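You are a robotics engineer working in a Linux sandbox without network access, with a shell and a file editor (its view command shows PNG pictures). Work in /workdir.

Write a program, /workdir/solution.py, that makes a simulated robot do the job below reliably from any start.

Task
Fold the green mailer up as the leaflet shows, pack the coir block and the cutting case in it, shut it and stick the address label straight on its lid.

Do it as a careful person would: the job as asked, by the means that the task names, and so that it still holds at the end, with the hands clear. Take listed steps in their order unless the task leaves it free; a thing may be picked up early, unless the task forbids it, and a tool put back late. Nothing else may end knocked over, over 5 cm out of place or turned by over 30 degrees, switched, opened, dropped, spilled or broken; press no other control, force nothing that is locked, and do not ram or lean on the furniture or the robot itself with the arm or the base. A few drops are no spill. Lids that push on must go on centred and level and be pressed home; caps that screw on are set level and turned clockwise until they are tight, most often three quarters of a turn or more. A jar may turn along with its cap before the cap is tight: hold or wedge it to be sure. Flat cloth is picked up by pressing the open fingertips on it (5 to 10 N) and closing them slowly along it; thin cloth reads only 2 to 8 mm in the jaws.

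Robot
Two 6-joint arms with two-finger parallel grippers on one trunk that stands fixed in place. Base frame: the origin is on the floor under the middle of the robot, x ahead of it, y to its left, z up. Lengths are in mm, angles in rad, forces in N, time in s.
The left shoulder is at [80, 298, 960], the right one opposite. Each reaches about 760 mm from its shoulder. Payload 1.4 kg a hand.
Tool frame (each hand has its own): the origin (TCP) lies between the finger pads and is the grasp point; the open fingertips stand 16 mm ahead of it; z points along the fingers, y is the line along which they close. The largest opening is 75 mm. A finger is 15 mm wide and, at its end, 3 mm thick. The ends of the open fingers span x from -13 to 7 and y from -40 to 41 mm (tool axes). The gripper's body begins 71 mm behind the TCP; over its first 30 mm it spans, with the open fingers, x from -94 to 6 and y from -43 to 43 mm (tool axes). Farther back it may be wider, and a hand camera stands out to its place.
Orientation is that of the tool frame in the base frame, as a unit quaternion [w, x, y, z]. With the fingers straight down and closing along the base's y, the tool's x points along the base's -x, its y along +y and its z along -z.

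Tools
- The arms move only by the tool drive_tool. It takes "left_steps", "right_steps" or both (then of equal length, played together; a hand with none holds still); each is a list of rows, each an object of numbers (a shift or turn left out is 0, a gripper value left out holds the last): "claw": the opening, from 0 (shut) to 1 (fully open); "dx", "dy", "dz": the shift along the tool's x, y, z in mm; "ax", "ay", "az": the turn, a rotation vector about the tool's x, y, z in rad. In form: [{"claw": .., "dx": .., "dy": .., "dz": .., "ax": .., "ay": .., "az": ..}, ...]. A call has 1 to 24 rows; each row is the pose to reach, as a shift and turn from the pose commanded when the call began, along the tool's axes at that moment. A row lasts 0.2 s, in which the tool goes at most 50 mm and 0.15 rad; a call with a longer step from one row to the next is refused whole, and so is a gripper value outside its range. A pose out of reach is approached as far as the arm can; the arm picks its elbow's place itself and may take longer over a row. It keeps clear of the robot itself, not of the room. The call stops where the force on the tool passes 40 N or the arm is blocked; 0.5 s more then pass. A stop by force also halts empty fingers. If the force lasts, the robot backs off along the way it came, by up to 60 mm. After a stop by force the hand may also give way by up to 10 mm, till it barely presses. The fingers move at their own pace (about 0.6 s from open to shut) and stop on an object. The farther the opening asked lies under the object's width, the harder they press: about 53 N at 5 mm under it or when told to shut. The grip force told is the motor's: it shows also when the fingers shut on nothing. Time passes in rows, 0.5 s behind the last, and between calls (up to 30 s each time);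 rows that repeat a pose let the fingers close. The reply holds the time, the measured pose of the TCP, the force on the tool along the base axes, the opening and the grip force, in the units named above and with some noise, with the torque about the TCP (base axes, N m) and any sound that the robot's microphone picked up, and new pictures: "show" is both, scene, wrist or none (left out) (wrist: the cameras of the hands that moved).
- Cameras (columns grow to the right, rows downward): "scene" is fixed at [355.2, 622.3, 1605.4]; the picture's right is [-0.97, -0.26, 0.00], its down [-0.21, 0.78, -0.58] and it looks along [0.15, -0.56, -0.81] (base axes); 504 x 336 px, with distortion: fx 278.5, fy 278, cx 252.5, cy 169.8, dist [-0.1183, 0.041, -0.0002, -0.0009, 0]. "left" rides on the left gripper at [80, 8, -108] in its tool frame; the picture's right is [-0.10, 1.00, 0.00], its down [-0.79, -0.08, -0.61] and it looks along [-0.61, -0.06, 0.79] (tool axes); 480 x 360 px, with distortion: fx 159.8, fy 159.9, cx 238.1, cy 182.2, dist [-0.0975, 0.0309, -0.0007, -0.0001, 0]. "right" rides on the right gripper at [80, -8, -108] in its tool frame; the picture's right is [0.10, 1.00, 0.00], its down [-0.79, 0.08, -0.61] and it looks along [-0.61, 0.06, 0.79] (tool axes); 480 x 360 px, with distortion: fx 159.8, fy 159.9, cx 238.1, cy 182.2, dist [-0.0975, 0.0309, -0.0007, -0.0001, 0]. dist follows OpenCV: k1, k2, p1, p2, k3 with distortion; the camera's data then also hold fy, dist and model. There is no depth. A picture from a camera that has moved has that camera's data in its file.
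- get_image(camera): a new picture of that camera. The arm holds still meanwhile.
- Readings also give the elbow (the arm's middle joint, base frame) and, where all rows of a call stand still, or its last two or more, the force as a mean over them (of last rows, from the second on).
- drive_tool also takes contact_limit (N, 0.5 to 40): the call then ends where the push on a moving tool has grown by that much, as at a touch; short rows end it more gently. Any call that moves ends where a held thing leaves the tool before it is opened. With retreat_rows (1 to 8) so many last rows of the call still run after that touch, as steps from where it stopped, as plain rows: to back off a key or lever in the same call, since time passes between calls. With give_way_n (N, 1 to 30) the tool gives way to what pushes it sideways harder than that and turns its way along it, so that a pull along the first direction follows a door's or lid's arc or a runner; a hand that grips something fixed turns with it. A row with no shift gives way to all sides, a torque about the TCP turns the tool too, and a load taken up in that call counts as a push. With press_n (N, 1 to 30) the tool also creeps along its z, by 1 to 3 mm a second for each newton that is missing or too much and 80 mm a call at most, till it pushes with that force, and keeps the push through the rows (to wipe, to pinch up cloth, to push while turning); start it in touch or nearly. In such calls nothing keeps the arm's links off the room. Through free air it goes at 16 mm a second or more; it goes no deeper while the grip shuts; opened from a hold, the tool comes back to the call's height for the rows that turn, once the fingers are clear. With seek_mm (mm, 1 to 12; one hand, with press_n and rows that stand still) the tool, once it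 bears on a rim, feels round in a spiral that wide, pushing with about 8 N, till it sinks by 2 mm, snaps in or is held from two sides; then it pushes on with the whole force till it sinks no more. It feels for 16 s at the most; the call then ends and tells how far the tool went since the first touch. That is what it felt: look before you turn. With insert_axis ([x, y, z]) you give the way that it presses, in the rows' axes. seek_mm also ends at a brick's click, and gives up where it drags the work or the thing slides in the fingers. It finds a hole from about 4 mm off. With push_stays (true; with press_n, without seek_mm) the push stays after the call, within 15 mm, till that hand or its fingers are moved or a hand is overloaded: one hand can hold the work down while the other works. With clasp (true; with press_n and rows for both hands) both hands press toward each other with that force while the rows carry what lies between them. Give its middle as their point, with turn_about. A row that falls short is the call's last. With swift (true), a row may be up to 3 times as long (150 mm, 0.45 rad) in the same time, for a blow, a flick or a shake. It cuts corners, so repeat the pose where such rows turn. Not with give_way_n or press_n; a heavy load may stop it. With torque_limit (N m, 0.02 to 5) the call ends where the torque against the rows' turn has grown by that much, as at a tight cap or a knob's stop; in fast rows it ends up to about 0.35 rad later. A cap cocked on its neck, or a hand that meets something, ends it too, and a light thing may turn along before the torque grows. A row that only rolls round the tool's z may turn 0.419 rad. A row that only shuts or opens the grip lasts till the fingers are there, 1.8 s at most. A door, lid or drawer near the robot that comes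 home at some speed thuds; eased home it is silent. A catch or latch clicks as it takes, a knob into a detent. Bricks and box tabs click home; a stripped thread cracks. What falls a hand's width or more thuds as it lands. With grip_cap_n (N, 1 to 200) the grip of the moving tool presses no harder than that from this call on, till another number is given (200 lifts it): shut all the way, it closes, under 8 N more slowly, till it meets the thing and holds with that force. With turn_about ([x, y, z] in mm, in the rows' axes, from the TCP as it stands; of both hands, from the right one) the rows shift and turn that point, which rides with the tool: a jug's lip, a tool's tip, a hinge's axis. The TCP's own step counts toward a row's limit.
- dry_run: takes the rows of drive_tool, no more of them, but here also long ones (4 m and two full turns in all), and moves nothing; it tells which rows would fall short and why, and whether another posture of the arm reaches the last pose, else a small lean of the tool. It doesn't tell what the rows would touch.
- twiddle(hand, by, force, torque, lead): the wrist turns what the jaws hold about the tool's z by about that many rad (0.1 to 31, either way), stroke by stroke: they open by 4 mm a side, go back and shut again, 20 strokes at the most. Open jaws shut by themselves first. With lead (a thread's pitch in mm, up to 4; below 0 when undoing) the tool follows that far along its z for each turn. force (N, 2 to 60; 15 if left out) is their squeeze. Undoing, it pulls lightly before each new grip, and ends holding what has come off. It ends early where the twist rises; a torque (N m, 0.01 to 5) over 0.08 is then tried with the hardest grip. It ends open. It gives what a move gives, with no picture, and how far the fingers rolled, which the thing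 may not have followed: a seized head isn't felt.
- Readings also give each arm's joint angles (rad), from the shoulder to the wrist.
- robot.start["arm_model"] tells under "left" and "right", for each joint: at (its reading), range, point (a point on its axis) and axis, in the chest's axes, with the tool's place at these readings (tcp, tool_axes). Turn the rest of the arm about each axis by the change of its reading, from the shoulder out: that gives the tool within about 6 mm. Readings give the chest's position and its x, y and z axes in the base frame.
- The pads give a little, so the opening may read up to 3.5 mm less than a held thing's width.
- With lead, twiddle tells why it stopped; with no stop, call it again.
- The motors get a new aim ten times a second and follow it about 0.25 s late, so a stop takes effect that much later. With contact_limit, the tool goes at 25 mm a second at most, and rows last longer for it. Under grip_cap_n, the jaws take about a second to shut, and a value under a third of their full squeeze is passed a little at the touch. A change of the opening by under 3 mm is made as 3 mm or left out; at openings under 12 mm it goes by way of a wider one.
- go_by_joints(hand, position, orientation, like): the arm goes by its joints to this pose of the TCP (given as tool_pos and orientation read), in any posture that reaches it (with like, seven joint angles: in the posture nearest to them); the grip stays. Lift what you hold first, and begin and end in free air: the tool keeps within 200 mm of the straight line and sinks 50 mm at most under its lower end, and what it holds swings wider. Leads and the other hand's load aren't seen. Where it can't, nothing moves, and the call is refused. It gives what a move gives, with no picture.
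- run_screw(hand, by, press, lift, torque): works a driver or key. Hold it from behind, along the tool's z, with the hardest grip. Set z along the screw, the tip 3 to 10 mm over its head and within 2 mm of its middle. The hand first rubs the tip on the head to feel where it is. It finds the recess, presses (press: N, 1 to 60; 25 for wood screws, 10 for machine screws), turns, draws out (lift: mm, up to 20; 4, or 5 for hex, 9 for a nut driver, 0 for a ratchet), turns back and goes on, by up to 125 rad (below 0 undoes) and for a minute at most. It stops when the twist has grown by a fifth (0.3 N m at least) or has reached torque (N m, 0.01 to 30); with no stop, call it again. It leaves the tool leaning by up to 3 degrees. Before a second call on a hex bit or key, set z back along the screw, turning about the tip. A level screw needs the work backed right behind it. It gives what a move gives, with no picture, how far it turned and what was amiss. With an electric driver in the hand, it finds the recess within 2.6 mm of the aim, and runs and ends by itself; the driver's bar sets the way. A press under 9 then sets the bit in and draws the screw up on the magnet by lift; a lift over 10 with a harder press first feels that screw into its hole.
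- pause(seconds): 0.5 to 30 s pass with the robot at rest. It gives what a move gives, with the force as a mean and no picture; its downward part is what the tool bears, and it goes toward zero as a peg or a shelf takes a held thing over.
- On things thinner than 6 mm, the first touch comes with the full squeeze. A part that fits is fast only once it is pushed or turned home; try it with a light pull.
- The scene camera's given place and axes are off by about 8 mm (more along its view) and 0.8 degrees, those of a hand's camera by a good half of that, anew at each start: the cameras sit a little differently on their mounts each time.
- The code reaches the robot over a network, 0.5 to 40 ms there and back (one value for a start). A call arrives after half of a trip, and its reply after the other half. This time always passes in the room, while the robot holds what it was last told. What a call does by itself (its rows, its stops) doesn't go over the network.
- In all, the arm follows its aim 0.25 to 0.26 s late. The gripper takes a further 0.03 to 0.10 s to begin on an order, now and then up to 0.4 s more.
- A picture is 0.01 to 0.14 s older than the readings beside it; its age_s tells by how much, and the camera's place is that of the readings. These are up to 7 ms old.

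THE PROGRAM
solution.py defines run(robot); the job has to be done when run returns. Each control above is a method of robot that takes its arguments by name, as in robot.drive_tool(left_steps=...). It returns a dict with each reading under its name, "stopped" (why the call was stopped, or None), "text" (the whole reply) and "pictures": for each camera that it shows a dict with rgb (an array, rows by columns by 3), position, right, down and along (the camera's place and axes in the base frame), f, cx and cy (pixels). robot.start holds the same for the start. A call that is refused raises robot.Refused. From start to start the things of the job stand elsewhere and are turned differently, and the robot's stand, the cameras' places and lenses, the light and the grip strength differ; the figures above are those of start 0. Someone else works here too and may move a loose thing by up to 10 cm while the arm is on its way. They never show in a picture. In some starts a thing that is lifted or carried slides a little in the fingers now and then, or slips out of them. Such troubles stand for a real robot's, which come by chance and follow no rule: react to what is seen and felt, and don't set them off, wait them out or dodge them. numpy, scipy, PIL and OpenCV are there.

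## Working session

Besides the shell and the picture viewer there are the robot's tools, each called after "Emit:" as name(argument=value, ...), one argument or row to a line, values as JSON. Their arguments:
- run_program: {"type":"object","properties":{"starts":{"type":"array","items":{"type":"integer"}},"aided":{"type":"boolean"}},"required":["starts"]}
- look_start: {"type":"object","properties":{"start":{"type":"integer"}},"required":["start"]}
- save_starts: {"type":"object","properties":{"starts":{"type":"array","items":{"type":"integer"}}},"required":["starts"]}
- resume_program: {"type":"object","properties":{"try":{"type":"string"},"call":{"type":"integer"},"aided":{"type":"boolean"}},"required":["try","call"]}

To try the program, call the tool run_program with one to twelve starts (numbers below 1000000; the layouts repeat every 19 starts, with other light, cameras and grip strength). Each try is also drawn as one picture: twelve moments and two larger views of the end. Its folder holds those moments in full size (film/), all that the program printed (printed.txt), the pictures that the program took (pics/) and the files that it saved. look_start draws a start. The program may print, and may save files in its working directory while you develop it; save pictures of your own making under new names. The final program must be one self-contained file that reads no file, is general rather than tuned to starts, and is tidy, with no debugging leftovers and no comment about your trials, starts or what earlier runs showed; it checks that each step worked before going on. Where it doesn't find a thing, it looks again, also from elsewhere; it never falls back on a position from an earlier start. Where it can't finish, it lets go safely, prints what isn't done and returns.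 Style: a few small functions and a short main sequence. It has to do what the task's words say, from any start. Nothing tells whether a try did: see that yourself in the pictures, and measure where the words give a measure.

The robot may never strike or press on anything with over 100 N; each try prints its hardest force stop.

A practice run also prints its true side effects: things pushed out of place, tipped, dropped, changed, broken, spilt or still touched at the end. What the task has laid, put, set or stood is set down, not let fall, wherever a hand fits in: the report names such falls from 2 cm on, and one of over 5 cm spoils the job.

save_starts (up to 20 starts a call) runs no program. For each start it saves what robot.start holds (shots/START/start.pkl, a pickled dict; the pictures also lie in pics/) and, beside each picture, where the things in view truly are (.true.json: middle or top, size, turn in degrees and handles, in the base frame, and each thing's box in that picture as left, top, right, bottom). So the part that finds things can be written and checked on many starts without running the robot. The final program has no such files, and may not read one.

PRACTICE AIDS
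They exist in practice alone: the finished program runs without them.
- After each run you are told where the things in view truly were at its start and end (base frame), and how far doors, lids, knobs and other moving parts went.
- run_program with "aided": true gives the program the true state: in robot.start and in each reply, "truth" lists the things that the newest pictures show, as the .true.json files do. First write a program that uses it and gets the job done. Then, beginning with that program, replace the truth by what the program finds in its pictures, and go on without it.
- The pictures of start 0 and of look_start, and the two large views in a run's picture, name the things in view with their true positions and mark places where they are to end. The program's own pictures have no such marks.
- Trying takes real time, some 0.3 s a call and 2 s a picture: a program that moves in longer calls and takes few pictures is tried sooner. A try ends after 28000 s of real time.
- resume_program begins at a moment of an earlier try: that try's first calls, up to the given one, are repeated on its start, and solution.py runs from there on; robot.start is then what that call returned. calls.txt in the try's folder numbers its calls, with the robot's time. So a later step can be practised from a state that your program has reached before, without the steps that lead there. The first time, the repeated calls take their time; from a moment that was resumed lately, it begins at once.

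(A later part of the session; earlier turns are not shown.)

```bash
cd /workdir && cat src/3_*.py
```

```text
# ---------------------------------------------------------------- the mailer's shape

def mirrored(half):
    return half + [(u, -v) for u, v in half[::-1]]


def blank_panels():
    """name: (parent, a point on the hinge, the hinge's axis, outline), all as the blank lies flat."""
    panels = {
        'floor': (None, (51.5, 0), (0, 1), mirrored([(-51.5, 95.7), (51.5, 95.7)])),
        'front': ('floor', (-51.5, 0), (0, 1),
                  mirrored([(-98.6, .1), (-103.4, 8.5), (-110, 10.5), (-110, 92.4), (-51.5, 92.4)])),
        'back': ('floor', (51.5, 0), (0, -1), mirrored([(51.5, 92.4), (110.8, 92.4)])),
        'lid': ('back', (110.8, 0), (0, -1), mirrored([(110.8, 85), (210.2, 85)])),
        'flap': ('lid', (210.2, 0), (0, -1), mirrored([(210.2, 80), (241.7, 80), (250.7, 77.6), (258.6, 71), (262.8, 60)]))}
    ear = [(54.5, 92.4), (108, 92.4), (106.3, 116), (92.3, 140), (58, 140), (55, 136)]
    for name, s in (('left ', 1), ('right ', -1)):
        for part, parent, outline in (
                ('front ear', 'front', [(-u, v) for u, v in ear]),
                ('back ear', 'back', ear),
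                ('outer', 'floor', [(53, 95.7), (53, 154.8), (-53, 154.8), (-53, 95.7)]),
                ('top', name + 'outer', [(49.5, 154.8), (49.2, 161.7), (-49.2, 161.7), (-49.5, 154.8)]),
                ('inner', name + 'top', [(49.2, 161.7), (46, 219), (9, 219), (9, 222), (-9, 222), (-9, 219),
                                         (-46, 219), (-49.2, 161.7)]),
                ('wing', 'lid', [(112, 85), (118.6, 103.4), (131.7, 118.3), (154.3, 134.3), (186, 134.3), (203, 85)])):
            panels[name + part] = (parent, (0, s * outline[0][1]), (s, 0), [(u, s * v) for u, v in outline])
    return panels


def panel_map():
    """The number of the panel (from 1) at each millimetre of the flat blank."""
    grid = np.zeros((600, 600), np.uint8)
    for k, panel in enumerate(PANELS.values()):
        cv2.fillPoly(grid, [np.int32((np.array(panel[3])[:, ::-1] + 300) * 16)], k + 1, shift=4)
    return grid


def panel_at(points):
    cells = np.clip(np.rint(points[..., :2]) + 300, 0, 599).astype(int)
    return PANEL_MAP[cells[..., 0], cells[..., 1]].astype(int) - 1


def panel_rims():
    """Points round each panel, their outward normals and their panel's number."""
    rims = []
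    for k, panel in enumerate(PANELS.values()):
        corners = np.array(panel[3], np.float32)
        hand = np.sign(cv2.contourArea(corners, True))
        for a, b in zip(corners, np.roll(corners, -1, 0)):
            count = int(norm(b - a) / 5)
            rims += [(*(a + (b - a) * (i + .5) / count), 0, *np.cross(unit(vec(*(b - a), 0)), Z * hand), k)
                     for i in range(count)]
    rims = np.array(rims)
    return rims[:, :3], rims[:, 3:6], rims[:, 6].astype(int)


def lineage(name):
    return [name] + lineage(PANELS[name][0]) if name else []


PANELS = blank_panels()
PANEL_MAP = panel_map()
RIM, RIM_OUT, RIM_PANEL = panel_rims()
HINGES = np.array([[(*panel[1], 1.5), (*panel[2], 0)] for panel in PANELS.values()])
CARRIES = np.array([[hinge in lineage(name) for hinge in PANELS] for name in PANELS])
FACES = np.mgrid[-108:263:12, -216:217:12, 1.5:2].reshape(3, -1).T
FACES = FACES[panel_at(FACES) >= 0]


def folded(pose, angles):
    """Shift and turn that take each panel from the flat blank to where it is.

    The floor's angle is that by which it stands off the table, about the back wall's hinge."""
    poses = {None: pose}
    for (name, panel), (point, axis) in zip(PANELS.items(), HINGES):
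        R = turn(axis, angles.get(name, 0))
        poses[name] = poses[panel[0]] @ Pose(point - R @ point, R)
    return np.array([poses[name].p for name in PANELS]), np.array([poses[name].R for name in PANELS])


def each(matrices, vectors):
    return np.einsum('...ij,...j->...i', matrices, vectors)


def card_points(pose, angles, points=FACES):
    shifts, turns = folded(pose, angles)
    panels = panel_at(points)
    return shifts[panels] + each(turns[panels], points)


# ---------------------------------------------------------------- seeing

def camera_pose(picture):
    axes = np.array([picture['right'], picture['down'], picture['along']]).T
    return Pose(np.array(picture['position']), Rotation.from_matrix(axes).as_matrix())


class View:
    """A picture together with the pose of its camera."""

    def __init__(self, picture, pose):
        self.rgb = cv2.GaussianBlur(picture['rgb'].astype(np.float32), (0, 0), 0.7)
        self.pose, self.dist = pose, picture['dist']
        self.focal, self.centre = vec(picture['f'], picture['fy']), vec(picture['cx'], picture['cy'])

    def project(self, points):
        local = self.pose.inverse(points)
        xy = (local[..., :2] / np.maximum(local[..., 2:], 1)).clip(-3, 3)
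        k1, k2, p1, p2, _ = self.dist
        r2 = (xy ** 2).sum(-1, keepdims=True)
        xy = xy * (1 + k1 * r2 + k2 * r2 ** 2 + 2 * (xy @ vec(p2, p1))[..., None]) + r2 * vec(p2, p1)
        return xy * self.focal + self.centre

    def shows(self, pixels):
        return ((pixels > 4) & (pixels < vec(*self.rgb.shape[1::-1]) - 5)).all(-1)


def sample(image, pixels):
    return cv2.remap(image, pixels.astype(np.float32), None, cv2.INTER_LINEAR)


def greenness(rgb):
    return (rgb[..., 1] - np.maximum(rgb[..., 0], rgb[..., 2])) / (rgb[..., 1] + 10)


def first_panel(eye, points, shifts, turns):
    """The panel that the sight line through each point meets first, or -1."""
    origins = np.einsum('kij,ki->kj', turns, eye - shifts)[:, None]
    rays = (points - eye) @ turns
    depth = (1.5 - origins[..., 2]) / (rays[..., 2] + 1e-9)
    hit = (depth > 0) & (panel_at(origins + depth[..., None] * rays) == np.arange(len(turns))[:, None])
    return np.where(hit.any(0), np.where(hit, depth, np.inf).argmin(0), -1)


def silhouette(view, shifts, turns):
    """Points on the mailer's outline as the camera sees it, their panels, pixels and outward directions."""
    eye, turned = view.pose.p, turns[RIM_PANEL]
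    middle = shifts[RIM_PANEL] + each(turned, RIM + 1.5 * Z)
    sight, face, out = middle - eye, turned[..., 2], each(turned, RIM_OUT)
    points = middle - 1.5 * face * np.sign((face * sight).sum(1))[:, None]
    across = unit(np.cross(np.cross(face, out), sight))
    across *= np.sign((across * out).sum(1))[:, None]
    pixels, tangent = view.project(points), view.project(points + np.cross(face, out))
    normal = unit((tangent - pixels)[:, ::-1] * vec(1, -1) + 1e-9)
    normal *= np.sign(((view.project(points + across) - pixels) * normal).sum(1))[:, None]
    keep = view.shows(pixels) & (first_panel(eye, middle - 3 * across, shifts, turns) == RIM_PANEL)
    keep &= first_panel(eye, middle + 4 * across, shifts, turns) < 0
    return points[keep], RIM_PANEL[keep], pixels[keep], normal[keep]


def edge_offsets(view, pixels, normal, reach):
    """Pixels along each normal to the nearest step from green to something paler (nan if there is none)."""
    along = np.arange(-reach - 3, reach + 3.1, 0.5)
    profile = sample(view.rgb, pixels[:, None] + normal[:, None] * along[:, None])
    green, red = greenness(profile), profile[..., 0]
    step = (green[:, :-12] > 0.12) & (green[:, 12:] < 0.08) & (red[:, 12:] > 1.3 * red[:, :-12])
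    rise = np.gradient(red, axis=1)
    score = np.where(step, rise[:, 6:-6] / (red[:, 12:] + 1), 0) * np.exp(-(along[6:-6] / (reach + 1)) ** 2)
    best = score.argmax(1) + 6
    before, peak, after = (rise[np.arange(len(best)), best + k] for k in (-1, 0, 1))
    fine = np.clip(0.5 * (before - after) / np.minimum(before - 2 * peak + after, -1e-3), -1, 1)
    return np.where(score.max(1) > 0.02, along[best] + fine / 2, np.nan)


@dataclass
class Sighting:
    pose: Pose
    angles: dict
    match: float                                             # share of the outline that was seen where expected
    count: int

    def worth(self):
        return self.match ** 2 * self.count


def fit_mailer(view, pose, angles, loose, spread=(12, 12, 4, 1, 1, 4), reach=20):
    """Fit the mailer's pose and its hinges' angles to a picture; loose holds the doubt of each hinge."""
    doubt = np.r_[spread, [loose.get(name, 0.01) for name in PANELS]]
    change, now, bent = np.zeros(len(doubt)), pose, angles
    for reach in np.geomspace(reach, 2, 12):
        shifts, turns = folded(now, bent)
        points, panels, pixels, normal = silhouette(view, shifts, turns)
        if len(points) < 20:
            return Sighting(pose, angles, 0, 0)
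        offsets = edge_offsets(view, pixels, normal, round(reach))
        pull = np.stack([((view.project(points + d) - pixels) * normal).sum(1) for d in np.eye(3)], 1)
        swings = np.cross(each(turns, HINGES[:, 1]), points[:, None] - shifts - each(turns, HINGES[:, 0]))
        slopes = np.c_[pull, np.radians(np.cross(points - now.p, pull)),
                       np.radians(each(swings, pull)) * CARRIES[panels]]
        seen = np.isfinite(offsets)
        slopes, offsets, move = slopes[seen], offsets[seen], np.zeros(len(doubt))
        for _ in range(4):
            weight = 0.3 / ((reach / 3) ** 2 + (offsets - slopes @ move) ** 2)
            move = np.linalg.solve(slopes.T * weight @ slopes + np.diag(doubt ** -2.0),
                                   slopes.T * weight @ offsets - change / doubt ** 2)
        change += move
        now = Pose(pose.p + change[:3], turn(change[3:6]) @ pose.R)
        bent = {name: angles.get(name, 0) + extra for name, extra in zip(PANELS, change[6:])}
    count = int((abs(offsets - slopes @ move) < 1.3).sum())
    hidden = sample(view.rgb, (pixels + 3 * normal)[None])[0].max(1) < 70
    return Sighting(now, bent, count / max((seen | ~hidden).sum(), 1), count)


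def best_places(maps, points, guess, span, yaw_span, step, count=1):
    """Level poses about a guess at which the points best cover their score maps: (view, image, weights)."""
    grid = np.mgrid[-span:span + .1:step, -span:span + .1:step, 0:1].reshape(3, -1).T + guess.p
    pitch = np.degrees(step / norm(points[:, :2], axis=1).max()) * 1.5
    yaws = guess.yaw + np.linspace(-yaw_span, yaw_span, 2 * int(np.ceil(yaw_span / pitch)) + 1)
    scores = np.zeros((len(yaws), len(grid)))
    for row, yaw in zip(scores, yaws):
        placed = grid[:, None] + points @ turn(Z, yaw).T
        for view, image, weights in maps:
            row += (sample(image, view.project(placed)).reshape(len(grid), len(points), -1) * weights).sum((1, 2))
    places = []
    for _ in range(count):
        i, j = np.unravel_index(scores.argmax(), scores.shape)
        places.append((Pose(grid[j], turn(Z, yaws[i])), scores[i, j] / len(points) / len(maps)))
        scores[abs(wrap(yaws - yaws[i])) < 2.5 * pitch] -= 1e6 * (norm(grid - grid[j], axis=1) < 2.5 * step)
    return places


def search_mailer(view, guess, angles, loose, span, yaw_span):
    """Look for the mailer far and wide, then fit it."""
    green = greenness(view.rgb) > 0.12
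    image = np.float32(np.where(green, 1, np.where(view.rgb.max(2) < 70, 0, -1)))
    points = card_points(Pose(NIL, np.eye(3)), angles, FACES[::4])
    places = best_places([(view, image, 1)], points, levelled(guess), span, yaw_span, 16, 5)
    fits = [fit_mailer(view, place, angles, loose, (25, 25, 12, 4, 4, 8)) for place, _ in places]
    return max(fits, key=Sighting.worth)


# ---------------------------------------------------------------- the loose things

def pattern(half_size, height, patches):
    """Points over and round a thing, with weights for green, brown and dark; patches say where each colour is."""
    u, v = half_size
    points = np.mgrid[-u - 10:u + 11:4, -v - 10:v + 11:4, height:height + 1].reshape(3, -1).T.astype(float)
    points[:, :2] -= points[:, :2].mean(0)
    weights = np.zeros_like(points)
    for colour, where in patches.items():
        inside = where(*points[:, :2].T)
        weights[:, colour] = np.where(inside, 1 / inside.mean(), -2 / (1 - inside.mean())) / len(patches)
    return points, weights


GREEN, BROWN, DARK = range(3)
CONTENTS = ('coir block', 'cutting case')
SIZES = {'coir block': (45, 25), 'cutting case': (60, 24), 'label': (35, 50)}
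PATTERNS = {
    'coir block': pattern(SIZES['coir block'], 13, {BROWN: lambda u, v: (abs(abs(u) - 35) < 10) & (abs(v) < 25)}),
    'cutting case': pattern(SIZES['cutting case'], 13, {
        GREEN: lambda u, v: (abs(u + 23) < 13) & (abs(v) < 25) | (abs(u - 22) < 28) & (abs(v) < 9)}),
    'packed cutting case': pattern(SIZES['cutting case'], 13, {
        GREEN: lambda u, v: (abs(u + 23) < 13) | (abs(u - 22) < 28) & (abs(v) < 9) | (abs(u) > 60) | (abs(v) > 25)}),
    'label': pattern(SIZES['label'], 0, {
        GREEN: lambda u, v: (abs(u - 24) < 11) & (abs(v) < 50),
        DARK: lambda u, v: (u > 35) | (u > 0) & (abs(v) > 50)}),
    'label on green': pattern(SIZES['label'], 0, {GREEN: lambda u, v: (abs(u + 11) > 24) | (abs(v) > 50)})}
PATTERNS['packed coir block'] = PATTERNS['coir block']


def colours(view):
    """How green, how brown and how dark each pixel is, from 0 to 1."""
    red, green, _ = np.moveaxis(view.rgb, -1, 0)
    bright = view.rgb.max(2)
    return np.stack([(greenness(view.rgb) - 0.02) / 0.14, ((red - green) / (red + 10) - 0.1) / 0.16,
                     (0.85 - bright / np.percentile(bright, 85)) / 0.3], -1).clip(0, 1).astype(np.float32)


def search_thing(view, name, guess, span, yaw_span=180):
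    """The pose of a thing near a guess, and how well it matches its pattern (up to 1)."""
    points, weights = PATTERNS[name]
    image = colours(view)
    rough = [(view, cv2.GaussianBlur(image, (0, 0), 1.5), weights[::5])]
    fits = []
    for pose, _ in best_places(rough, points[::5], guess, span, yaw_span, 8, 3):
        for step in (3, 1, 0.4):
            (pose, score), = best_places([(view, image, weights)], points, pose, 3 * step, 4 * step, step)
        fits.append((pose, score))
    return max(fits, key=lambda fit: fit[1])


def top_points(name, pose):
    u, v = SIZES[name]
    return pose(np.mgrid[-u:u:9j, -v:v:5j, 17:18].reshape(3, -1).T)


def feeder_points(label):
    points = np.mgrid[-35:107:10j, -60:60:9j, -72:0:5j].reshape(3, -1).T
    return label(points[(points[:, 0] > -12) | (points[:, 2] == 0)])


def table_edge(views, y):
    """The x at which the pale table ends and the brown floor shows, near a given y."""
    points = np.mgrid[150:460:1.0, y - 250:y + 251:10, TABLE:TABLE + 1].transpose(1, 2, 3, 0)[:, :, 0]
    votes = np.zeros(len(points))
    for view in views:
        pixels = view.project(points)
        green, brown, dark = np.moveaxis(sample(colours(view), pixels), -1, 0)
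        pale = 1 - np.maximum.reduce([green, brown, dark])
        usable = view.shows(pixels) & (points[..., 0] < view.pose.p[0] + 30)
        votes += (np.roll(brown * usable, 3, 0) * np.roll(pale * usable, -3, 0)).sum(1)
    best = slice(votes.argmax() - 6, votes.argmax() + 7)
    if votes.max() < 10:
        raise Trouble("the table's edge was not seen")
    return np.average(points[best, 0, 0], weights=votes[best])
```

```bash
cd /workdir && cat src/4_*.py src/5_*.py
```

```text
# ---------------------------------------------------------------- moving

class Rig:
    """The robot, and what is known of the things on the table."""

    def __init__(self, robot):
        self.robot = robot
        self.arms = self.left, self.right = Arm('left', robot.start), Arm('right', robot.start)
        self.angles = dict.fromkeys(PANELS, 0)               # of the mailer's hinges
        self.doubts = {**dict.fromkeys(PANELS, 1), 'floor': 0.01}
        self.things = {}                                     # poses of block, case and label
        self.feeder = np.mgrid[200:700:25, -600:-90:25, TABLE + 80:TABLE + 81].reshape(3, -1).T
        self.edge = None                                     # x of the table's front edge
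        self.heard, self.tries, self.label_hold = '', 0, None
        self.random = np.random.default_rng(0)

    def other(self, arm):
        return self.right if arm is self.left else self.left

    def call(self, control, **arguments):
        try:
            reply = getattr(self.robot, control)(**arguments)
        except self.robot.Refused as refusal:
            raise Trouble(str(refusal))
        if 'left_tool_pos' in reply:
            for arm in self.arms:
                arm.read(reply)
        self.heard += reply['text']
        return reply

    def pause(self, seconds):
        self.call('pause', seconds=seconds)

    def play(self, plans, **options):
        """Run rows of (joint angles, push, twist, gap) for one arm or both."""
        rows, balks = {arm: [arm.command(*row) for row in plan] for arm, plan in plans.items()}, 0
        while all(rows.values()):
            rows, held = subdivided(rows), {arm: (arm.sent, arm.gap) for arm in self.arms}
            steps = {arm.name + '_steps': arm.steps(plan[:24]) for arm, plan in rows.items()}
            reply, done = self.call('drive_tool', **steps, **options), 24
            if reply['stopped'] or 'out of reach' in reply['text']:
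                for arm in self.arms:                        # the robot now aims at where the hands are
                    arm.sent, arm.adrift = arm.q, True
                reason = reply['stopped'] or 'a pose was out of reach'
                lost = any(arm.holds and arm.width < 0.9 < arm.grasped and arm.name in reason for arm in self.arms)
                balks += 'blocked' in reason
                harmless = 'held thing left' in reason or 'blocked' in reason and balks < 2
                if lost or not harmless or self.left.holds in CONTENTS:
                    for arm in self.arms:
                        arm.wanted, arm.push, arm.twist = arm.q, NIL, NIL
                    raise Trouble(reason)
                count = len(next(iter(rows.values())))
                rows = {arm: rows.get(arm, [held[arm]] * count) for arm in self.arms}
                done = min(int(reason.split()[3]), count - 1)
            rows = {arm: plan[done:] for arm, plan in rows.items()}

    def move(self, paths, frame=None, step=25, **options):
        """Lead the fingertips straight from waypoint to waypoint, given in the mailer's frame or another."""
        plans = {arm: [] for arm in paths}
        now = {arm: replace(arm.here(ROOM), gap=arm.gap, push=arm.push, twist=arm.twist) for arm in paths}
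        for i in range(max(map(len, paths.values()))):
            then = {arm: in_room(path[min(i, len(path) - 1)], frame or arm.frame, now[arm]) for arm, path in paths.items()}
            count = max(rows_between(now[arm], then[arm], step) for arm in paths)
            for arm in paths:
                for t in np.arange(1, count + 1) / count:
                    way = blend(now[arm], then[arm], t)
                    plans[arm].append((arm.solve(ROOM(way.p), way.R), way.push, way.twist, way.gap))
            now = then
        self.play(plans, **options)

    def go(self, arm, *ways, **options):
        self.move({arm: ways}, **options)

    def travel(self, arm, way, frame=None):
        """Go through free air to a waypoint, round whatever is in the way."""
        way = in_room(way, frame or arm.frame, replace(arm.here(ROOM), gap=arm.gap))
        self.travel_to_joints(arm, arm.solve(ROOM(way.p), way.R), way.gap)

    def travel_to_joints(self, arm, goal, gap):
        if arm.adrift:
            tcp = arm.tcp(arm.sent)
            quaternion = np.roll(Rotation.from_matrix(tcp.R).as_quat(), 1)
            self.call('go_by_joints', hand=arm.name, position=tcp.p.tolist(), orientation=quaternion.tolist())
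        arm.adrift, arm.trim = False, np.zeros(6)
        corners, plan = find_route(arm, goal, max(gap, arm.gap), self.obstacles(arm), self.random), []
        for a, b in zip(corners, corners[1:]):
            plan += [(q, NIL, NIL, gap) for q in np.linspace(a, b, 2 + int(sweep(b - a) / 36))[1:]]
        self.play({arm: plan})
        if norm(arm.pose(arm.at).p - arm.pose(goal).p) > 30:
            raise Trouble(f'the {arm.name} hand is caught on something')

    def settle(self, arm):
        """Take up what friction and sag have left of the last move."""
        arm.trim = arm.trim + (arm.wanted - arm.at).clip(-0.03, 0.03)
        self.play({arm: [(arm.wanted, arm.push, arm.twist, arm.gap)]})

    def fixtures(self):
        return np.vstack([self.feeder] + [top_points(name, self.things[name]) for name in CONTENTS if name in self.things])

    def obstacles(self, arm):
        other = self.other(arm)
        shell = unit(np.mgrid[-1:2:.9, -1:2:.9, -1:2:.9].reshape(3, -1).T)
        hand = other.spheres(other.q)[:, None] + RADII[:, None, None] * shell
        return np.vstack([hand.reshape(-1, 3), self.fixtures(), card_points(arm.frame, self.angles)])

    def view(self, arm):
        picture = self.call('get_image', camera=arm.name)['pictures'][arm.name]
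        return View(picture, arm.pose(arm.at) @ arm.mount)

    def put_mailer(self, pose):
        for arm in self.arms:
            arm.frame = pose

    def bend(self, angles, doubt=6):
        """Note how some hinges are expected to stand."""
        self.angles = {**self.angles, **angles}
        self.doubts = {**self.doubts, **dict.fromkeys(angles, doubt)}

    def look(self, arm, *options):
        """See through a hand's camera where the mailer is and how its hinges stand; options are other likely angles."""
        view, guess, doubts = self.view(arm), levelled(arm.frame), self.doubts
        options = [{**self.angles, **option} for option in ({}, *options)]
        seen = max((fit_mailer(view, guess, angles, doubts) for angles in options), key=Sighting.worth)
        for enough, span, yaw_span in ((0.7, 112, 35), (0.5, 200, 180)):
            if seen.match < enough:
                found = levelled(search_mailer(view, guess, seen.angles, doubts, span, yaw_span).pose)
                seen = max(seen, *(fit_mailer(view, found, angles, doubts) for angles in options), key=Sighting.worth)
        if seen.match < 0.5 or seen.count < 30:
            raise Trouble('the mailer was not seen')
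        self.angles = {**self.angles, **{name: angle for name, angle in seen.angles.items() if doubts[name] > 2}}
        arm.frame = seen.pose
        if not self.other(arm).holds:
            self.other(arm).frame = levelled(seen.pose)
        return view

    def carry(self, arm, goal):
        """Slide the mailer to a pose with the hand that holds it."""
        start, grip = levelled(arm.frame), arm.here(levelled(arm.frame))
        frames = [part_way(start, goal, t) for t in np.linspace(0, 1, 2 + int(abs(wrap(goal.yaw - start.yaw)) / 8))[1:]]
        try:
            self.go(arm, *[Way(ROOM.inverse(frame(grip.p)), frame.R @ grip.R) for frame in frames], frame=ROOM, step=12)
        finally:
            end = levelled(arm.pose(arm.wanted) @ Pose(grip.p, grip.R).inverse)
            self.other(arm).frame, arm.frame = end, end @ start.inverse @ arm.frame


def in_room(way, frame, before):
    """The waypoint in the room's frame, with what it leaves out taken from the one before."""
    frame = ROOM.inverse @ frame
    return Way(before.p if way.p is None else frame(way.p), before.R if way.R is None else frame.R @ way.R,
               before.gap if way.gap is None else way.gap, frame.R @ (way.push + NIL), frame.R @ (way.twist + NIL))


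def rows_between(a, b, step):
    needs = (norm(b.p - a.p) / step, norm(turn_of(a.R.T @ b.R)) / 5, norm(b.push - a.push) / 3, abs(b.gap - a.gap) / 20)
    return max(1, int(np.ceil(max(needs) - 0.02)))


def blend(a, b, t):
    p, gap, push, twist = (x + (y - x) * t for x, y in ((a.p, b.p), (a.gap, b.gap), (a.push, b.push), (a.twist, b.twist)))
    return Way(p, a.R @ turn(turn_of(a.R.T @ b.R), t), gap, push, twist)


def sweep(change):
    """About how far the hand goes for a change of the joint angles."""
    return norm(change * vec(520, 560, 450, 300, 300, 300), axis=-1)


def clearance(spheres, tree, floor=TABLE, radii=RADII):
    x, y, z = np.moveaxis(spheres, -1, 0)
    beyond = 700 + 0.3 * (z - TABLE) - x                     # the leaflet stands behind the work
    return np.minimum.reduce([tree.query(spheres, distance_upper_bound=100)[0], z - floor, beyond, 660 - y]) - radii


def find_route(arm, goal, gap, obstacles, random):
    """Corners, in joint space, of a short way that keeps clear of everything."""
    tree, start = cKDTree(obstacles), arm.wanted
    ends = arm.spheres(np.array([start, goal]), gap)[:, None]
    tight, trunk = clearance(ends, tree), trunk_room(arm.side, np.array([start, goal])).min()

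    def free(a, b):
        q = np.linspace(a, b, 2 + int(sweep(b - a) / 15))
        spheres = arm.spheres(q, gap)
        need = np.minimum(margin, (tight - 3 + margin / 200 * norm(spheres - ends, axis=-1)).min(0))
        return (clearance(spheres, tree) > need).all() and trunk_room(arm.side, q).min() > min(20, trunk - 2)

    def near(q, other):
        pose, ways = arm.pose(q), [q]
        for size in np.linspace(0.15, 1, 40):
            p = pose.p + size * (random.normal(0, 60, 3) + random.uniform(0, 160) * Z - random.uniform(0, 120) * pose.R[:, 2])
            ways.append(arm.joints(p, pose.R) + (other - q) * random.uniform(0, 0.5) * size)
        return [way for way in ways if way is q or slack(way) > 2 and free(q, way)]

    for margin in (30, 20, 10, 4):
        if free(start, goal):
            return [start, goal]
        lasts = near(goal, start)
        routes = [[start, a, b, goal] for a in near(start, goal) for b in lasts]
        for route in sorted(routes, key=lambda route: sweep(np.diff(route, axis=0)).sum())[:400]:
            if free(*route[1:3]):
                return route
    raise Trouble(f'no free way for the {arm.name} arm')


def comfort(rig, arm, way, places, turns, card=None):
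    """For the mailer at each of some poses, how well the arm can take a waypoint: about the degrees it has to spare."""
    q = arm.joints(places + turns @ np.asarray(way.p, float), turns @ way.R)
    spheres = arm.spheres(q, 40)
    room = clearance(spheres, cKDTree(rig.fixtures()), -np.inf)[:, RADII > 25].min(1)
    if card:
        wrist = (spheres[:, len(HAND):] - places[:, None]) @ turns
        room = np.minimum(room, (card.query(wrist)[0] - RADII[len(HAND):]).min(1))
    return np.minimum.reduce([slack(q), trunk_room(arm.side, q) / 3 - 2, room / 2 + 4])


def best_spot(rig, near, work, spread=(60, 90, 20)):
    """The pose near a given one at which the mailer is on the table and the arms best reach their waypoints."""
    dx, dy, dyaw = spread
    grid = np.mgrid[-dx:dx + 1:12, -dy:dy + 1:15, -dyaw:dyaw + 1:4].reshape(3, -1).T
    places, turns = near.p + grid * vec(1, 1, 0), spin(2, np.radians(near.yaw + grid[:, 2]))
    card = card_points(Pose(NIL, np.eye(3)), rig.angles)[::2]
    scores = [comfort(rig, arm, way, places, turns, cKDTree(card)) for arm, ways in work.items() for way in ways]
    card = places[:, None] + card @ turns.transpose(0, 2, 1)
    scores.append(clearance(card, cKDTree(rig.fixtures()), -np.inf, 0).min(1) / 2)
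    scores.append(places[:, 0] - rig.edge - 60)
    best = (np.minimum(np.min(scores, 0), 12) - norm(grid * vec(1, 1, 4), axis=1) / 50).argmax()
    return Pose(places[best], turns[best])


def ease(rig, arm, way, *frames):
    return comfort(rig, arm, way, np.array([frame.p for frame in frames]), np.array([frame.R for frame in frames])).min()


def easiest(rig, arm, ways, frame):
    return max(ways, key=lambda way: ease(rig, arm, way, frame))


# ---------------------------------------------------------------- calibration

def rest(rig, arm):
    """Take a hand up and out to its own side."""
    rig.travel(arm, Way((330, 400 * arm.side, 230), aim(-10, 0, -25 * arm.side), gap=0), ROOM)


def viewpoints(rig, arm, count=9):
    """Widely different postures from which the hand's camera sees the blank."""
    sight = unit(rig.random.normal(0, 0.6, (3000, 3)) * vec(1, 1, 0) - Z)
    cameras = tool(sight, rig.random.normal(size=sight.shape)) @ turn(X, -12)
    eyes = arm.frame(30 * X) - sight * rig.random.uniform(230, 340, (len(sight), 1))
    q = arm.joints(eyes + cameras @ arm.mount.inverse.p, cameras @ arm.mount.inverse.R)
    q = q[arm.reaches(q, 10)]
    q = q[clearance(arm.spheres(q), cKDTree(rig.obstacles(arm))).min(1) > 55]
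    chosen = [arm.wanted]
    while len(chosen) <= count:
        chosen.append(q[norm(q[:, None] - chosen, axis=2).min(1).argmax()])
    for i in range(1, count):
        chosen[i:] = sorted(chosen[i:], key=lambda q: sweep(q - chosen[i - 1]))
    return chosen[1:]


def survey(rig, arm):
    """Joint readings, each with a picture whose camera's pose is found relative to the blank."""
    shots = []
    for q in viewpoints(rig, arm):
        rig.travel_to_joints(arm, q, 0)
        view = rig.view(arm)
        seen = search_mailer(view, arm.frame, {}, {}, 64, 15)
        if seen.match > 0.7 and seen.count > 100:
            view.pose = seen.pose.inverse @ view.pose
            shots.append((arm.at, view))
    rest(rig, arm)
    return shots


def solve_calibration(rig, shots):
    """Fit each arm's joint offsets and camera mount, and the blank's pose; return the typical misfit."""
    guess = rig.left.frame
    doubt = np.r_[[0.02] * 3, [0.06] * 3, 5, 5, 7, [0.4] * 3, 4, 4, 6]

    def misfits(x):
        rig.put_mailer(flat(*x[30:]))
        errors = []
        for arm, own, taken in zip(rig.arms, x[:30].reshape(2, 15) * doubt, shots):
            arm.offset, arm.mount = own[:6], arm.given_mount @ Pose(own[6:9], turn(own[9:12]))
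            middle = vec(450, 150 * arm.side, 800)           # amid the work, the fingertips are read nearly right
            arm.shift = own[12:] + middle - forward(arm.side, backward(arm.side, middle, aim()) + arm.offset)[0]
            for q, view in taken:
                error = arm.frame.inverse @ arm.pose(q) @ arm.mount @ view.pose.inverse
                errors += [error.p, turn_of(error.R) / 0.25]
        return np.concatenate(errors + [x[:30]])

    fit = least_squares(misfits, np.r_[np.zeros(30), guess.p[:2], guess.yaw], loss='soft_l1', f_scale=1.5, max_nfev=30)
    return np.percentile(abs(misfits(fit.x)[:-30]), 90)


def calibrate(rig):
    """Find the blank, then learn from many views of it where the hands truly are."""
    pictures = [rig.call('get_image', camera=name)['pictures'][name] for name in ('scene', 'left', 'right')]
    sightings = [search_mailer(View(picture, camera_pose(picture)), flat(440, 60), {}, {}, 200, 180) for picture in pictures]
    rig.put_mailer(levelled(max(sightings, key=Sighting.worth).pose))
    for arm in rig.arms:
        rest(rig, arm)
    shots = [survey(rig, arm) for arm in rig.arms]
    if min(map(len, shots)) < 6 or solve_calibration(rig, shots) > 4:
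        raise Trouble('the views of the blank do not agree')
    views = [view for taken in shots for _, view in taken]
    for view in views:
        view.pose = rig.left.frame @ view.pose
    rig.edge = table_edge(views, 100)
```

```bash
cd /workdir && cat src/6_*.py src/7_*.py
```

```text
# ---------------------------------------------------------------- picking and placing

def find_thing(rig, name):
    """Look for a thing from above its side of the table, from one place after another."""
    arm, height = (rig.right, 75) if name == 'label' else (rig.left, 0)
    spots = [(430, 370), (540, 290), (380, 450), (500, 160)]
    for i in np.roll(range(len(spots)), -rig.tries):
        x, y = spots[i]
        rig.travel(arm, Way((x, y * arm.side, 230 + height / 2), aim((400 - x) / 6), gap=0), ROOM)
        pose, score = search_thing(rig.view(arm), name, flat(460, 330 * arm.side, 0, height), 232)
        if score > 0.45:
            rig.things[name] = pose
            return pose
    raise Trouble(f'the {name} was not found')


GRIPS = [(abs(pitch) / 12 + abs(cant) / 3, Way((4 + 30 * sin(abs(cant))) * Z, turn(X, cant) @ aim(pitch, 0, roll)))
         for cant, pitch, roll in product((0, -6, 6, -12, 12), sorted(range(-30, 31, 6), key=abs), (0, 180))]
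HALF_TURN = Pose(NIL, turn(Z, 180))


def plan_grip(rig, pose, goal, grips=GRIPS):
    """How the left hand best takes a thing across its width, and which way round it comes to a goal."""
    plans = [(min(ease(rig, rig.left, grip, pose, end), 7) - cost, grip, end)
             for cost, grip in grips for end in (goal, goal @ HALF_TURN)]
    return max(plans, key=lambda plan: plan[0])


def hover(rig, name, goal, grips):
    """Bring the open left hand right over a thing; return its pose, the grip and the pose at the goal."""
    for _ in range(4):
        guess = rig.things.get(name) or find_thing(rig, name)
        _, grip, end = plan_grip(rig, guess, goal, grips)
        rig.travel(rig.left, Way(60 * Z, grip.R, gap=72), guess)
        pose, score = search_thing(rig.view(rig.left), name, guess, 64)
        rig.things[name] = pose if score > 0.5 else find_thing(rig, name)
        if score > 0.5 and norm(pose.p - guess.p) < 15 and abs(wrap(pose.yaw - guess.yaw, 180)) < 15:
            return flat(*pose.p[:2], guess.yaw + wrap(pose.yaw - guess.yaw, 180)), grip, end
    raise Trouble(f'the {name} could not be made out')


def check_held(rig, name):
    if abs(rig.left.width - 2 * SIZES[name][1]) > 6:
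        raise Trouble(f'the {name} is not in the hand')


def pick(rig, name, pose, grip):
    arm = rig.left
    rig.things.pop(name, None)
    rig.go(arm, Way(32 * Z, grip.R), frame=pose)
    rig.settle(arm)
    rig.go(arm, grip, frame=pose, step=6)
    if pose.inverse(arm.pose(arm.at).p)[2] > grip.p[2] + 7:
        raise Trouble(f'the fingers did not get round the {name}')
    rig.go(arm, Way(gap=0), Way(), Way(), Way(), Way(), grip_cap_n=12)
    check_held(rig, name)
    arm.holds = name


def bring(rig, grip, start, goal):
    """Carry what the left hand holds from pose to pose, as low as the other things allow."""
    line = np.linspace(start.p, goal.p, 12)
    lift = 28 if cKDTree(rig.fixtures()).query(line)[0].min() < 75 else 14
    rig.go(rig.left, Way(grip.p + lift * Z), frame=start, step=12)
    rig.settle(rig.left)
    via = turn(Z, -bearing(line[6] - shoulder(1)))
    rolls = [bearing(via @ frame.R @ grip.R @ -X) for frame in (start, goal)]
    routes = [[Way(ROOM.inverse(p) + grip.p + lift * Z, turn(Z, (rolls[1] - rolls[0]) * t ** power) @ start.R @ grip.R)
               for p, t in zip(line, np.linspace(0, 1, 12))] for power in (1, 3, 0.4)]
    rig.go(rig.left, *max(routes, key=lambda ways: min(ease(rig, rig.left, way, ROOM) for way in ways)), frame=ROOM)


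def set_down(rig, name, grip, pose):
    arm = rig.left
    rig.go(arm, Way(grip.p + 12 * Z, grip.R), frame=pose, step=12)
    rig.go(arm, grip, Way(push=-2 * Z), Way(push=-2 * Z), frame=pose, step=5)
    check_held(rig, name)
    arm.holds = None
    rig.go(arm, Way(gap=arm.width + 6), Way(), grip_cap_n=200)
    rig.go(arm, Way(grip.p + 25 * Z), Way(75 * Z), frame=pose)


def nearness(name, pose, other, other_pose):
    return cKDTree(top_points(other, other_pose)).query(top_points(name, pose))[0].min()


def parking_spots(rig):
    return [flat(max(rig.edge + 45, 370) + dx, 505, 90) for dx in (0, 100)]


def park(rig, name, spot):
    pose, grip, spot = hover(rig, name, spot, GRIPS)
    pick(rig, name, pose, grip)
    bring(rig, grip, pose, spot)
    set_down(rig, name, grip, spot)
    rig.things[name] = spot


def find_feeder(rig):
    rig.feeder = feeder_points(find_thing(rig, 'label'))
    rest(rig, rig.right)


def clear_table(rig):
    """Put block and case aside, out of the blank's way."""
    spots = parking_spots(rig)
    for name in CONTENTS:
        find_thing(rig, name)
    for _ in CONTENTS:
        moves = [(name, spot, other) for name, other in (CONTENTS, CONTENTS[::-1]) for spot in spots
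                 if min(norm(rig.things[name].p - spot.p) for spot in spots) > 25]
        if moves:
            name, spot, _ = max(moves, key=lambda move: min(nearness(*move, rig.things[move[2]]), 35)
                                - norm(rig.things[move[0]].p - move[1].p) / 100)
            park(rig, name, spot)


# ---------------------------------------------------------------- front and back wall

def swing(out, angle):
    """For a panel that points to `out` when flat: the direction along it and its inner normal at an angle."""
    return out * cos(angle) + Z * sin(angle), Z * cos(angle) - out * sin(angle)


def touch_down(point):
    return [Way(point + height * Z) for height in (18, 11, 6, 3, 0)]


def press(rig, arm, point, R, side=NIL):
    """Hold the card down with the shut fingertips."""
    rig.travel(arm, Way(vec(*point, 50), R, gap=0))
    rig.go(arm, *touch_down(vec(*point, 3)), Way(push=-14 * Z), Way(push=side - 14 * Z))
    arm.holds, arm.grasped = 'floor', 0


def lift_off(rig, arm, height=40):
    rig.go(arm, Way(), Way(arm.here().p + height * Z))
    arm.holds = None


def pinch(rig, arm, part, thickness=2.3):
    rig.go(arm, Way(gap=0), Way(), grip_cap_n=200)
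    if abs(arm.width - thickness) > 1 + thickness / 5:
        raise Trouble(f'the {part} is not in the {arm.name} hand')
    arm.holds, arm.grasped = part, arm.width


def let_go(rig, arm, gap=40, distance=70):
    rig.go(arm, Way(gap=gap), Way(), behind(arm.here(), distance))
    arm.holds = None


MIDDLE = Pose(32 * X, np.eye(3))
FAR_PAIRS = [((0, 150), (0, -150)), ((-80, 115), (80, -115)), ((80, 115), (-80, -115)),
             ((-80, 115), (160, -105)), ((160, 105), (-80, -115)), ((232, 0), (-85, 0))]


def outstretched(arm, p):
    """The easiest way for a hand to point down at a place."""
    outward = p - shoulder(arm.side)
    return turn(Z, bearing(outward)) @ aim(-np.clip((norm(outward[:2]) - 330) * 0.17, 0, 60))


def plan_stroke(rig, start, goal):
    """How far towards a goal two fingertips far apart can take the blank: its end pose and their tracks."""
    def plan(pair, share):
        frames = [part_way(start @ MIDDLE, goal @ MIDDLE, t) @ MIDDLE.inverse for t in np.linspace(0, share, 7)]
        tracks = {arm: np.array([frame((*point, 3)) for frame in frames]) for arm, point in zip(rig.arms, pair)}
        spare = [min(ease(rig, arm, Way(NIL, outstretched(arm, track[3])), *[Pose(p, np.eye(3)) for p in track[::3]]),
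                     track[:, 0].min() - rig.edge - 15) for arm, track in tracks.items()]
        apart = (tracks[rig.left] - tracks[rig.right])[:, 1].min()
        return min(*spare, (apart - 120) / 5, 8) + 6 * share + apart / 300, frames[-1], tracks

    return max((plan(pair[::order], share) for pair, order, share in product(FAR_PAIRS, (1, -1), (1.05, .75, .5, .3))),
               key=lambda plan: plan[0])[1:]


def stroke(rig, goal):
    """Press two fingertips on the flat blank and slide it towards a pose."""
    start, paths = levelled(rig.left.frame), {}
    end, tracks = plan_stroke(rig, start, goal)
    for arm, track in tracks.items():
        points = ROOM.inverse(track)
        rig.travel(arm, Way(points[0] + 60 * Z, outstretched(arm, track[3]), gap=0), ROOM)
        pushes = [4 * unit(b - a) - 8 * Z for a, b in zip(points, points[1:])]
        paths[arm] = [*touch_down(points[0]), Way(push=-8 * Z), Way(push=pushes[0]),
                      *[Way(p, push=push) for p, push in zip(points[1:], pushes)],
                      Way(push=-8 * Z), Way(), Way(points[-1] + 90 * Z)]
    rig.look(rig.left)
    if norm(rig.left.frame.p - start.p) < 20:
        rig.move({arm: path[:6] for arm, path in paths.items()}, ROOM)
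        rig.move({arm: path[6:-3] for arm, path in paths.items()}, ROOM, 12)
        rig.move({arm: path[-3:] for arm, path in paths.items()}, ROOM)
        rig.put_mailer(part_way(start, end, 0.85))
        rig.look(rig.left)


def slide_blank(rig, goal):
    """Turn the blank where there is room for that, then bring it to its goal."""
    middle = vec(max(rig.edge + 115, 410), np.clip(rig.feeder[:, 1].max() + 260, 70, 170))
    for _ in range(16):
        now = rig.left.frame
        angle, miss = wrap(goal.yaw - now.yaw), goal.p - now.p
        if abs(angle) < 6 and abs(miss[0]) < 10 and abs(miss[1]) < 18:
            return
        if abs(angle) < 40:
            stroke(rig, goal @ Pose(NIL, turn(Z, np.clip(angle, -5, 5))))
        else:
            room = norm((now @ MIDDLE).p[:2] - middle) < 60
            stroke(rig, flat(*middle, now.yaw + room * np.clip(angle, -55, 55)) @ MIDDLE.inverse)
    raise Trouble('the blank would not slide')


def on_front(angle, v, r=30, floor=0, skew=0, **more):
    """Jaws round the front wall, which stands at an angle to the table."""
    along = swing(-X, angle)[0]
    return Way(vec(51.5, v, 1.5) + 103 * swing(-X, floor)[0] + r * along, tool(-along * cos(skew) - Y * sin(skew), Y), **more)


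def under_front(u, z):
    """The lower of the open fingers at a place under the front wall."""
    return Way(vec(u, -60, z) + swing(-X, 28)[1] * 37.5, aim(-62, 0, -90), gap=75)


def rock_blank(rig):
    """Rock the blank over the table's edge and take the front wall as it comes up."""
    left, right = rig.arms
    work = {right: [under_front(-135, 60), under_front(-85, 10), on_front(24, -60, floor=8)]}
    slide_blank(rig, best_spot(rig, flat(rig.edge + 112, 80, 58), work, (0, 90, 16)))
    rig.travel(right, under_front(-135, 60))
    rig.look(right)
    overhang = np.clip(rig.edge - 207, 22, 40)
    point = ROOM.inverse(left.frame.p + left.frame.R[:, 1] * (left.frame.p[0] - rig.edge + overhang) / -left.frame.R[0, 1])
    cramp = np.clip((340 - rig.edge) / 100, 0, 1)
    rig.travel(left, Way(point + 60 * Z, aim(5 + 15 * cramp, 15 + 15 * cramp, -62), gap=0), ROOM)
    rig.go(left, Way(point + 8 * Z), frame=ROOM)
    rig.settle(left)
    rig.go(left, Way(point + (3 - 0.42 * overhang - 3 * rig.tries) * Z, push=-1.5 * Z), frame=ROOM, step=4)
    rig.go(right, under_front(-135, 20), under_front(-85, 10), step=12)
    up = left.here().p
    rig.move({left: [Way(up + 14 * Z), Way(up + 74 * Z)], right: [Way(), Way(gap=0)]}, step=10)


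def take_front(rig):
    """Get the front wall into the right hand."""
    right, floor = rig.right, rig.angles['floor']
    if floor < 9:
        rock_blank(rig)
    else:
        way = on_front(max(rig.angles['front'] + floor, 20), -60, floor=floor, gap=40)
        rig.travel(right, behind(way, 70))
        rig.go(right, way)
    pinch(rig, right, 'front wall')
    rig.go(right, on_front(24, -60, floor=8))
    rig.bend({'floor': 8, 'back': 8, 'front': 16}, 8)


def front_work(angle, r=32, **more):
    return on_front(angle, 30 + (r - 32) * 0.36, r, skew=20, **more)


def on_flap(angle, lid=0, **more):
    """The left jaws round the flap's corner, with the back wall at an angle and the lid at an angle to that."""
    along = swing(X, angle + lid)[0]
    p = vec(51.5, 50, 1.5) + 59.3 * swing(X, angle)[0] + 120.7 * along
    return Way(p, tool(-cos(55) * along - sin(55) * Y, Y), **more)


def crease_walls(rig):
    """Crease both walls with the right hand, so that the front wall and the lid stand off the table."""
    left, right, holder = *rig.arms, aim(5, 28, -90)
    take_front(rig)
    rig.travel(left, Way((72, -20, 120), holder))
    rig.look(left)
    work = {right: [on_front(24, -60), on_front(55, -60, floor=45), on_front(82, -60)],
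            left: [Way(vec(72, -20, 3), holder), front_work(60, floor=19), front_work(152)]}
    rig.carry(right, best_spot(rig, flat(450, 80, 58), work))
    rig.travel(left, Way((72, -20, 120), holder))
    rig.look(left)
    press(rig, left, (72, -20), holder, -X)
    rig.go(right, *[on_front(floor + 10, -60, floor=floor) for floor in (15, 30, 45)], step=12)
    rig.pause(4)
    rig.go(right, on_front(35, -60, floor=25), step=12)
    lift_off(rig, left, 30)
    rig.go(left, Way((50, 140, 150)))
    rig.go(right, on_front(35, -60, floor=10), on_front(35, -60, push=-2 * Z),
           *[on_front(angle, -60, push=-3.5 * Z) for angle in (50, 65, 82)])
    rig.go(right, on_front(65, -60), on_front(45, -60))
    let_go(rig, right)
    rig.bend({'floor': 16, 'back': 16, 'front': 36}, 10)
    rest(rig, right)


def fold_front(rig):
    """Fold the front wall far over, so that it springs back to upright."""
    left = rig.left
    rig.travel(left, front_work(80, 110, floor=19, gap=40))
    rig.look(left)
    floor = rig.angles['floor']
    angle = rig.angles['front'] + floor
    rig.go(left, front_work(angle + 10, 75, floor=floor), front_work(angle, floor=floor))
    pinch(rig, left, 'front wall')
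    rig.go(left, front_work(angle), *[front_work(a, push=-Z * (7 if a > 125 else 3.5)) for a in np.linspace(angle + 10, 152, 7)])
    rig.pause(5)
    rig.go(left, *[front_work(a, push=-Z) for a in (135, 115, 91)])
    work = {left: [on_flap(19), behind(on_flap(29), 70), on_flap(90), on_flap(146)], rig.right: [Way(vec(8, -50, 3), FLOOR_HOLDER)]}
    rig.bend({'front': 85, 'left front ear': -12, 'right front ear': -12})
    rig.carry(left, best_spot(rig, flat(430, 50, 65), work))
    rig.go(left, Way(gap=50), front_work(100, 110, floor=floor))
    left.holds = None
    rig.look(left)
    if rig.angles['front'] < 70:
        raise Trouble('the front wall did not stay up')


FLOOR_HOLDER = aim(-14, 10, -90)


def take_flap(rig):
    left = rig.left
    if left.holds != 'flap':
        rig.travel(left, behind(on_flap(max(rig.angles['back'], 60)), 90, gap=40))
        rig.look(left)
        angle, lid = rig.angles['back'], rig.angles['lid']
        rig.travel(left, behind(on_flap(angle + 10 * (angle < 40), lid), 70))
        rig.go(left, behind(on_flap(angle, lid), 65), on_flap(angle, lid))
        pinch(rig, left, 'flap')


def fold_back(rig):
    """Fold the back wall far over by the lid's flap; the left hand keeps the flap."""
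    left, right = rig.arms
    rig.travel(left, behind(on_flap(max(rig.angles['back'], 60)), 90, gap=40))
    rig.travel(right, Way((8, -50, 100), FLOOR_HOLDER, gap=0))
    rig.look(right)
    press(rig, right, (8, -50), FLOOR_HOLDER, X)
    rig.bend({'floor': 0}, 0.01)
    take_flap(rig)
    rig.go(left, *[on_flap(a, push=1.6 * swing(X, a)[1]) for a in np.linspace(rig.angles['back'] + 10, 96, 8)])
    lift_off(rig, right, 20)
    rig.go(right, Way((-10, -60, 80)), Way((-90, -110, 110), aim(-25, 10, -80)))
    rig.bend({'back': 96})
    rest(rig, right)
    rig.go(left, *[on_flap(a, push=-Z * (5 if a > 130 else 3)) for a in (96, 105, 115, 125, 135, 146)])
    rig.pause(6)
    rig.go(left, *[on_flap(a, push=-Z) for a in (135, 120, 105, 89)])
    rig.bend({'back': 85})
    rig.bend({'lid': 5, 'flap': 0}, 3)
```

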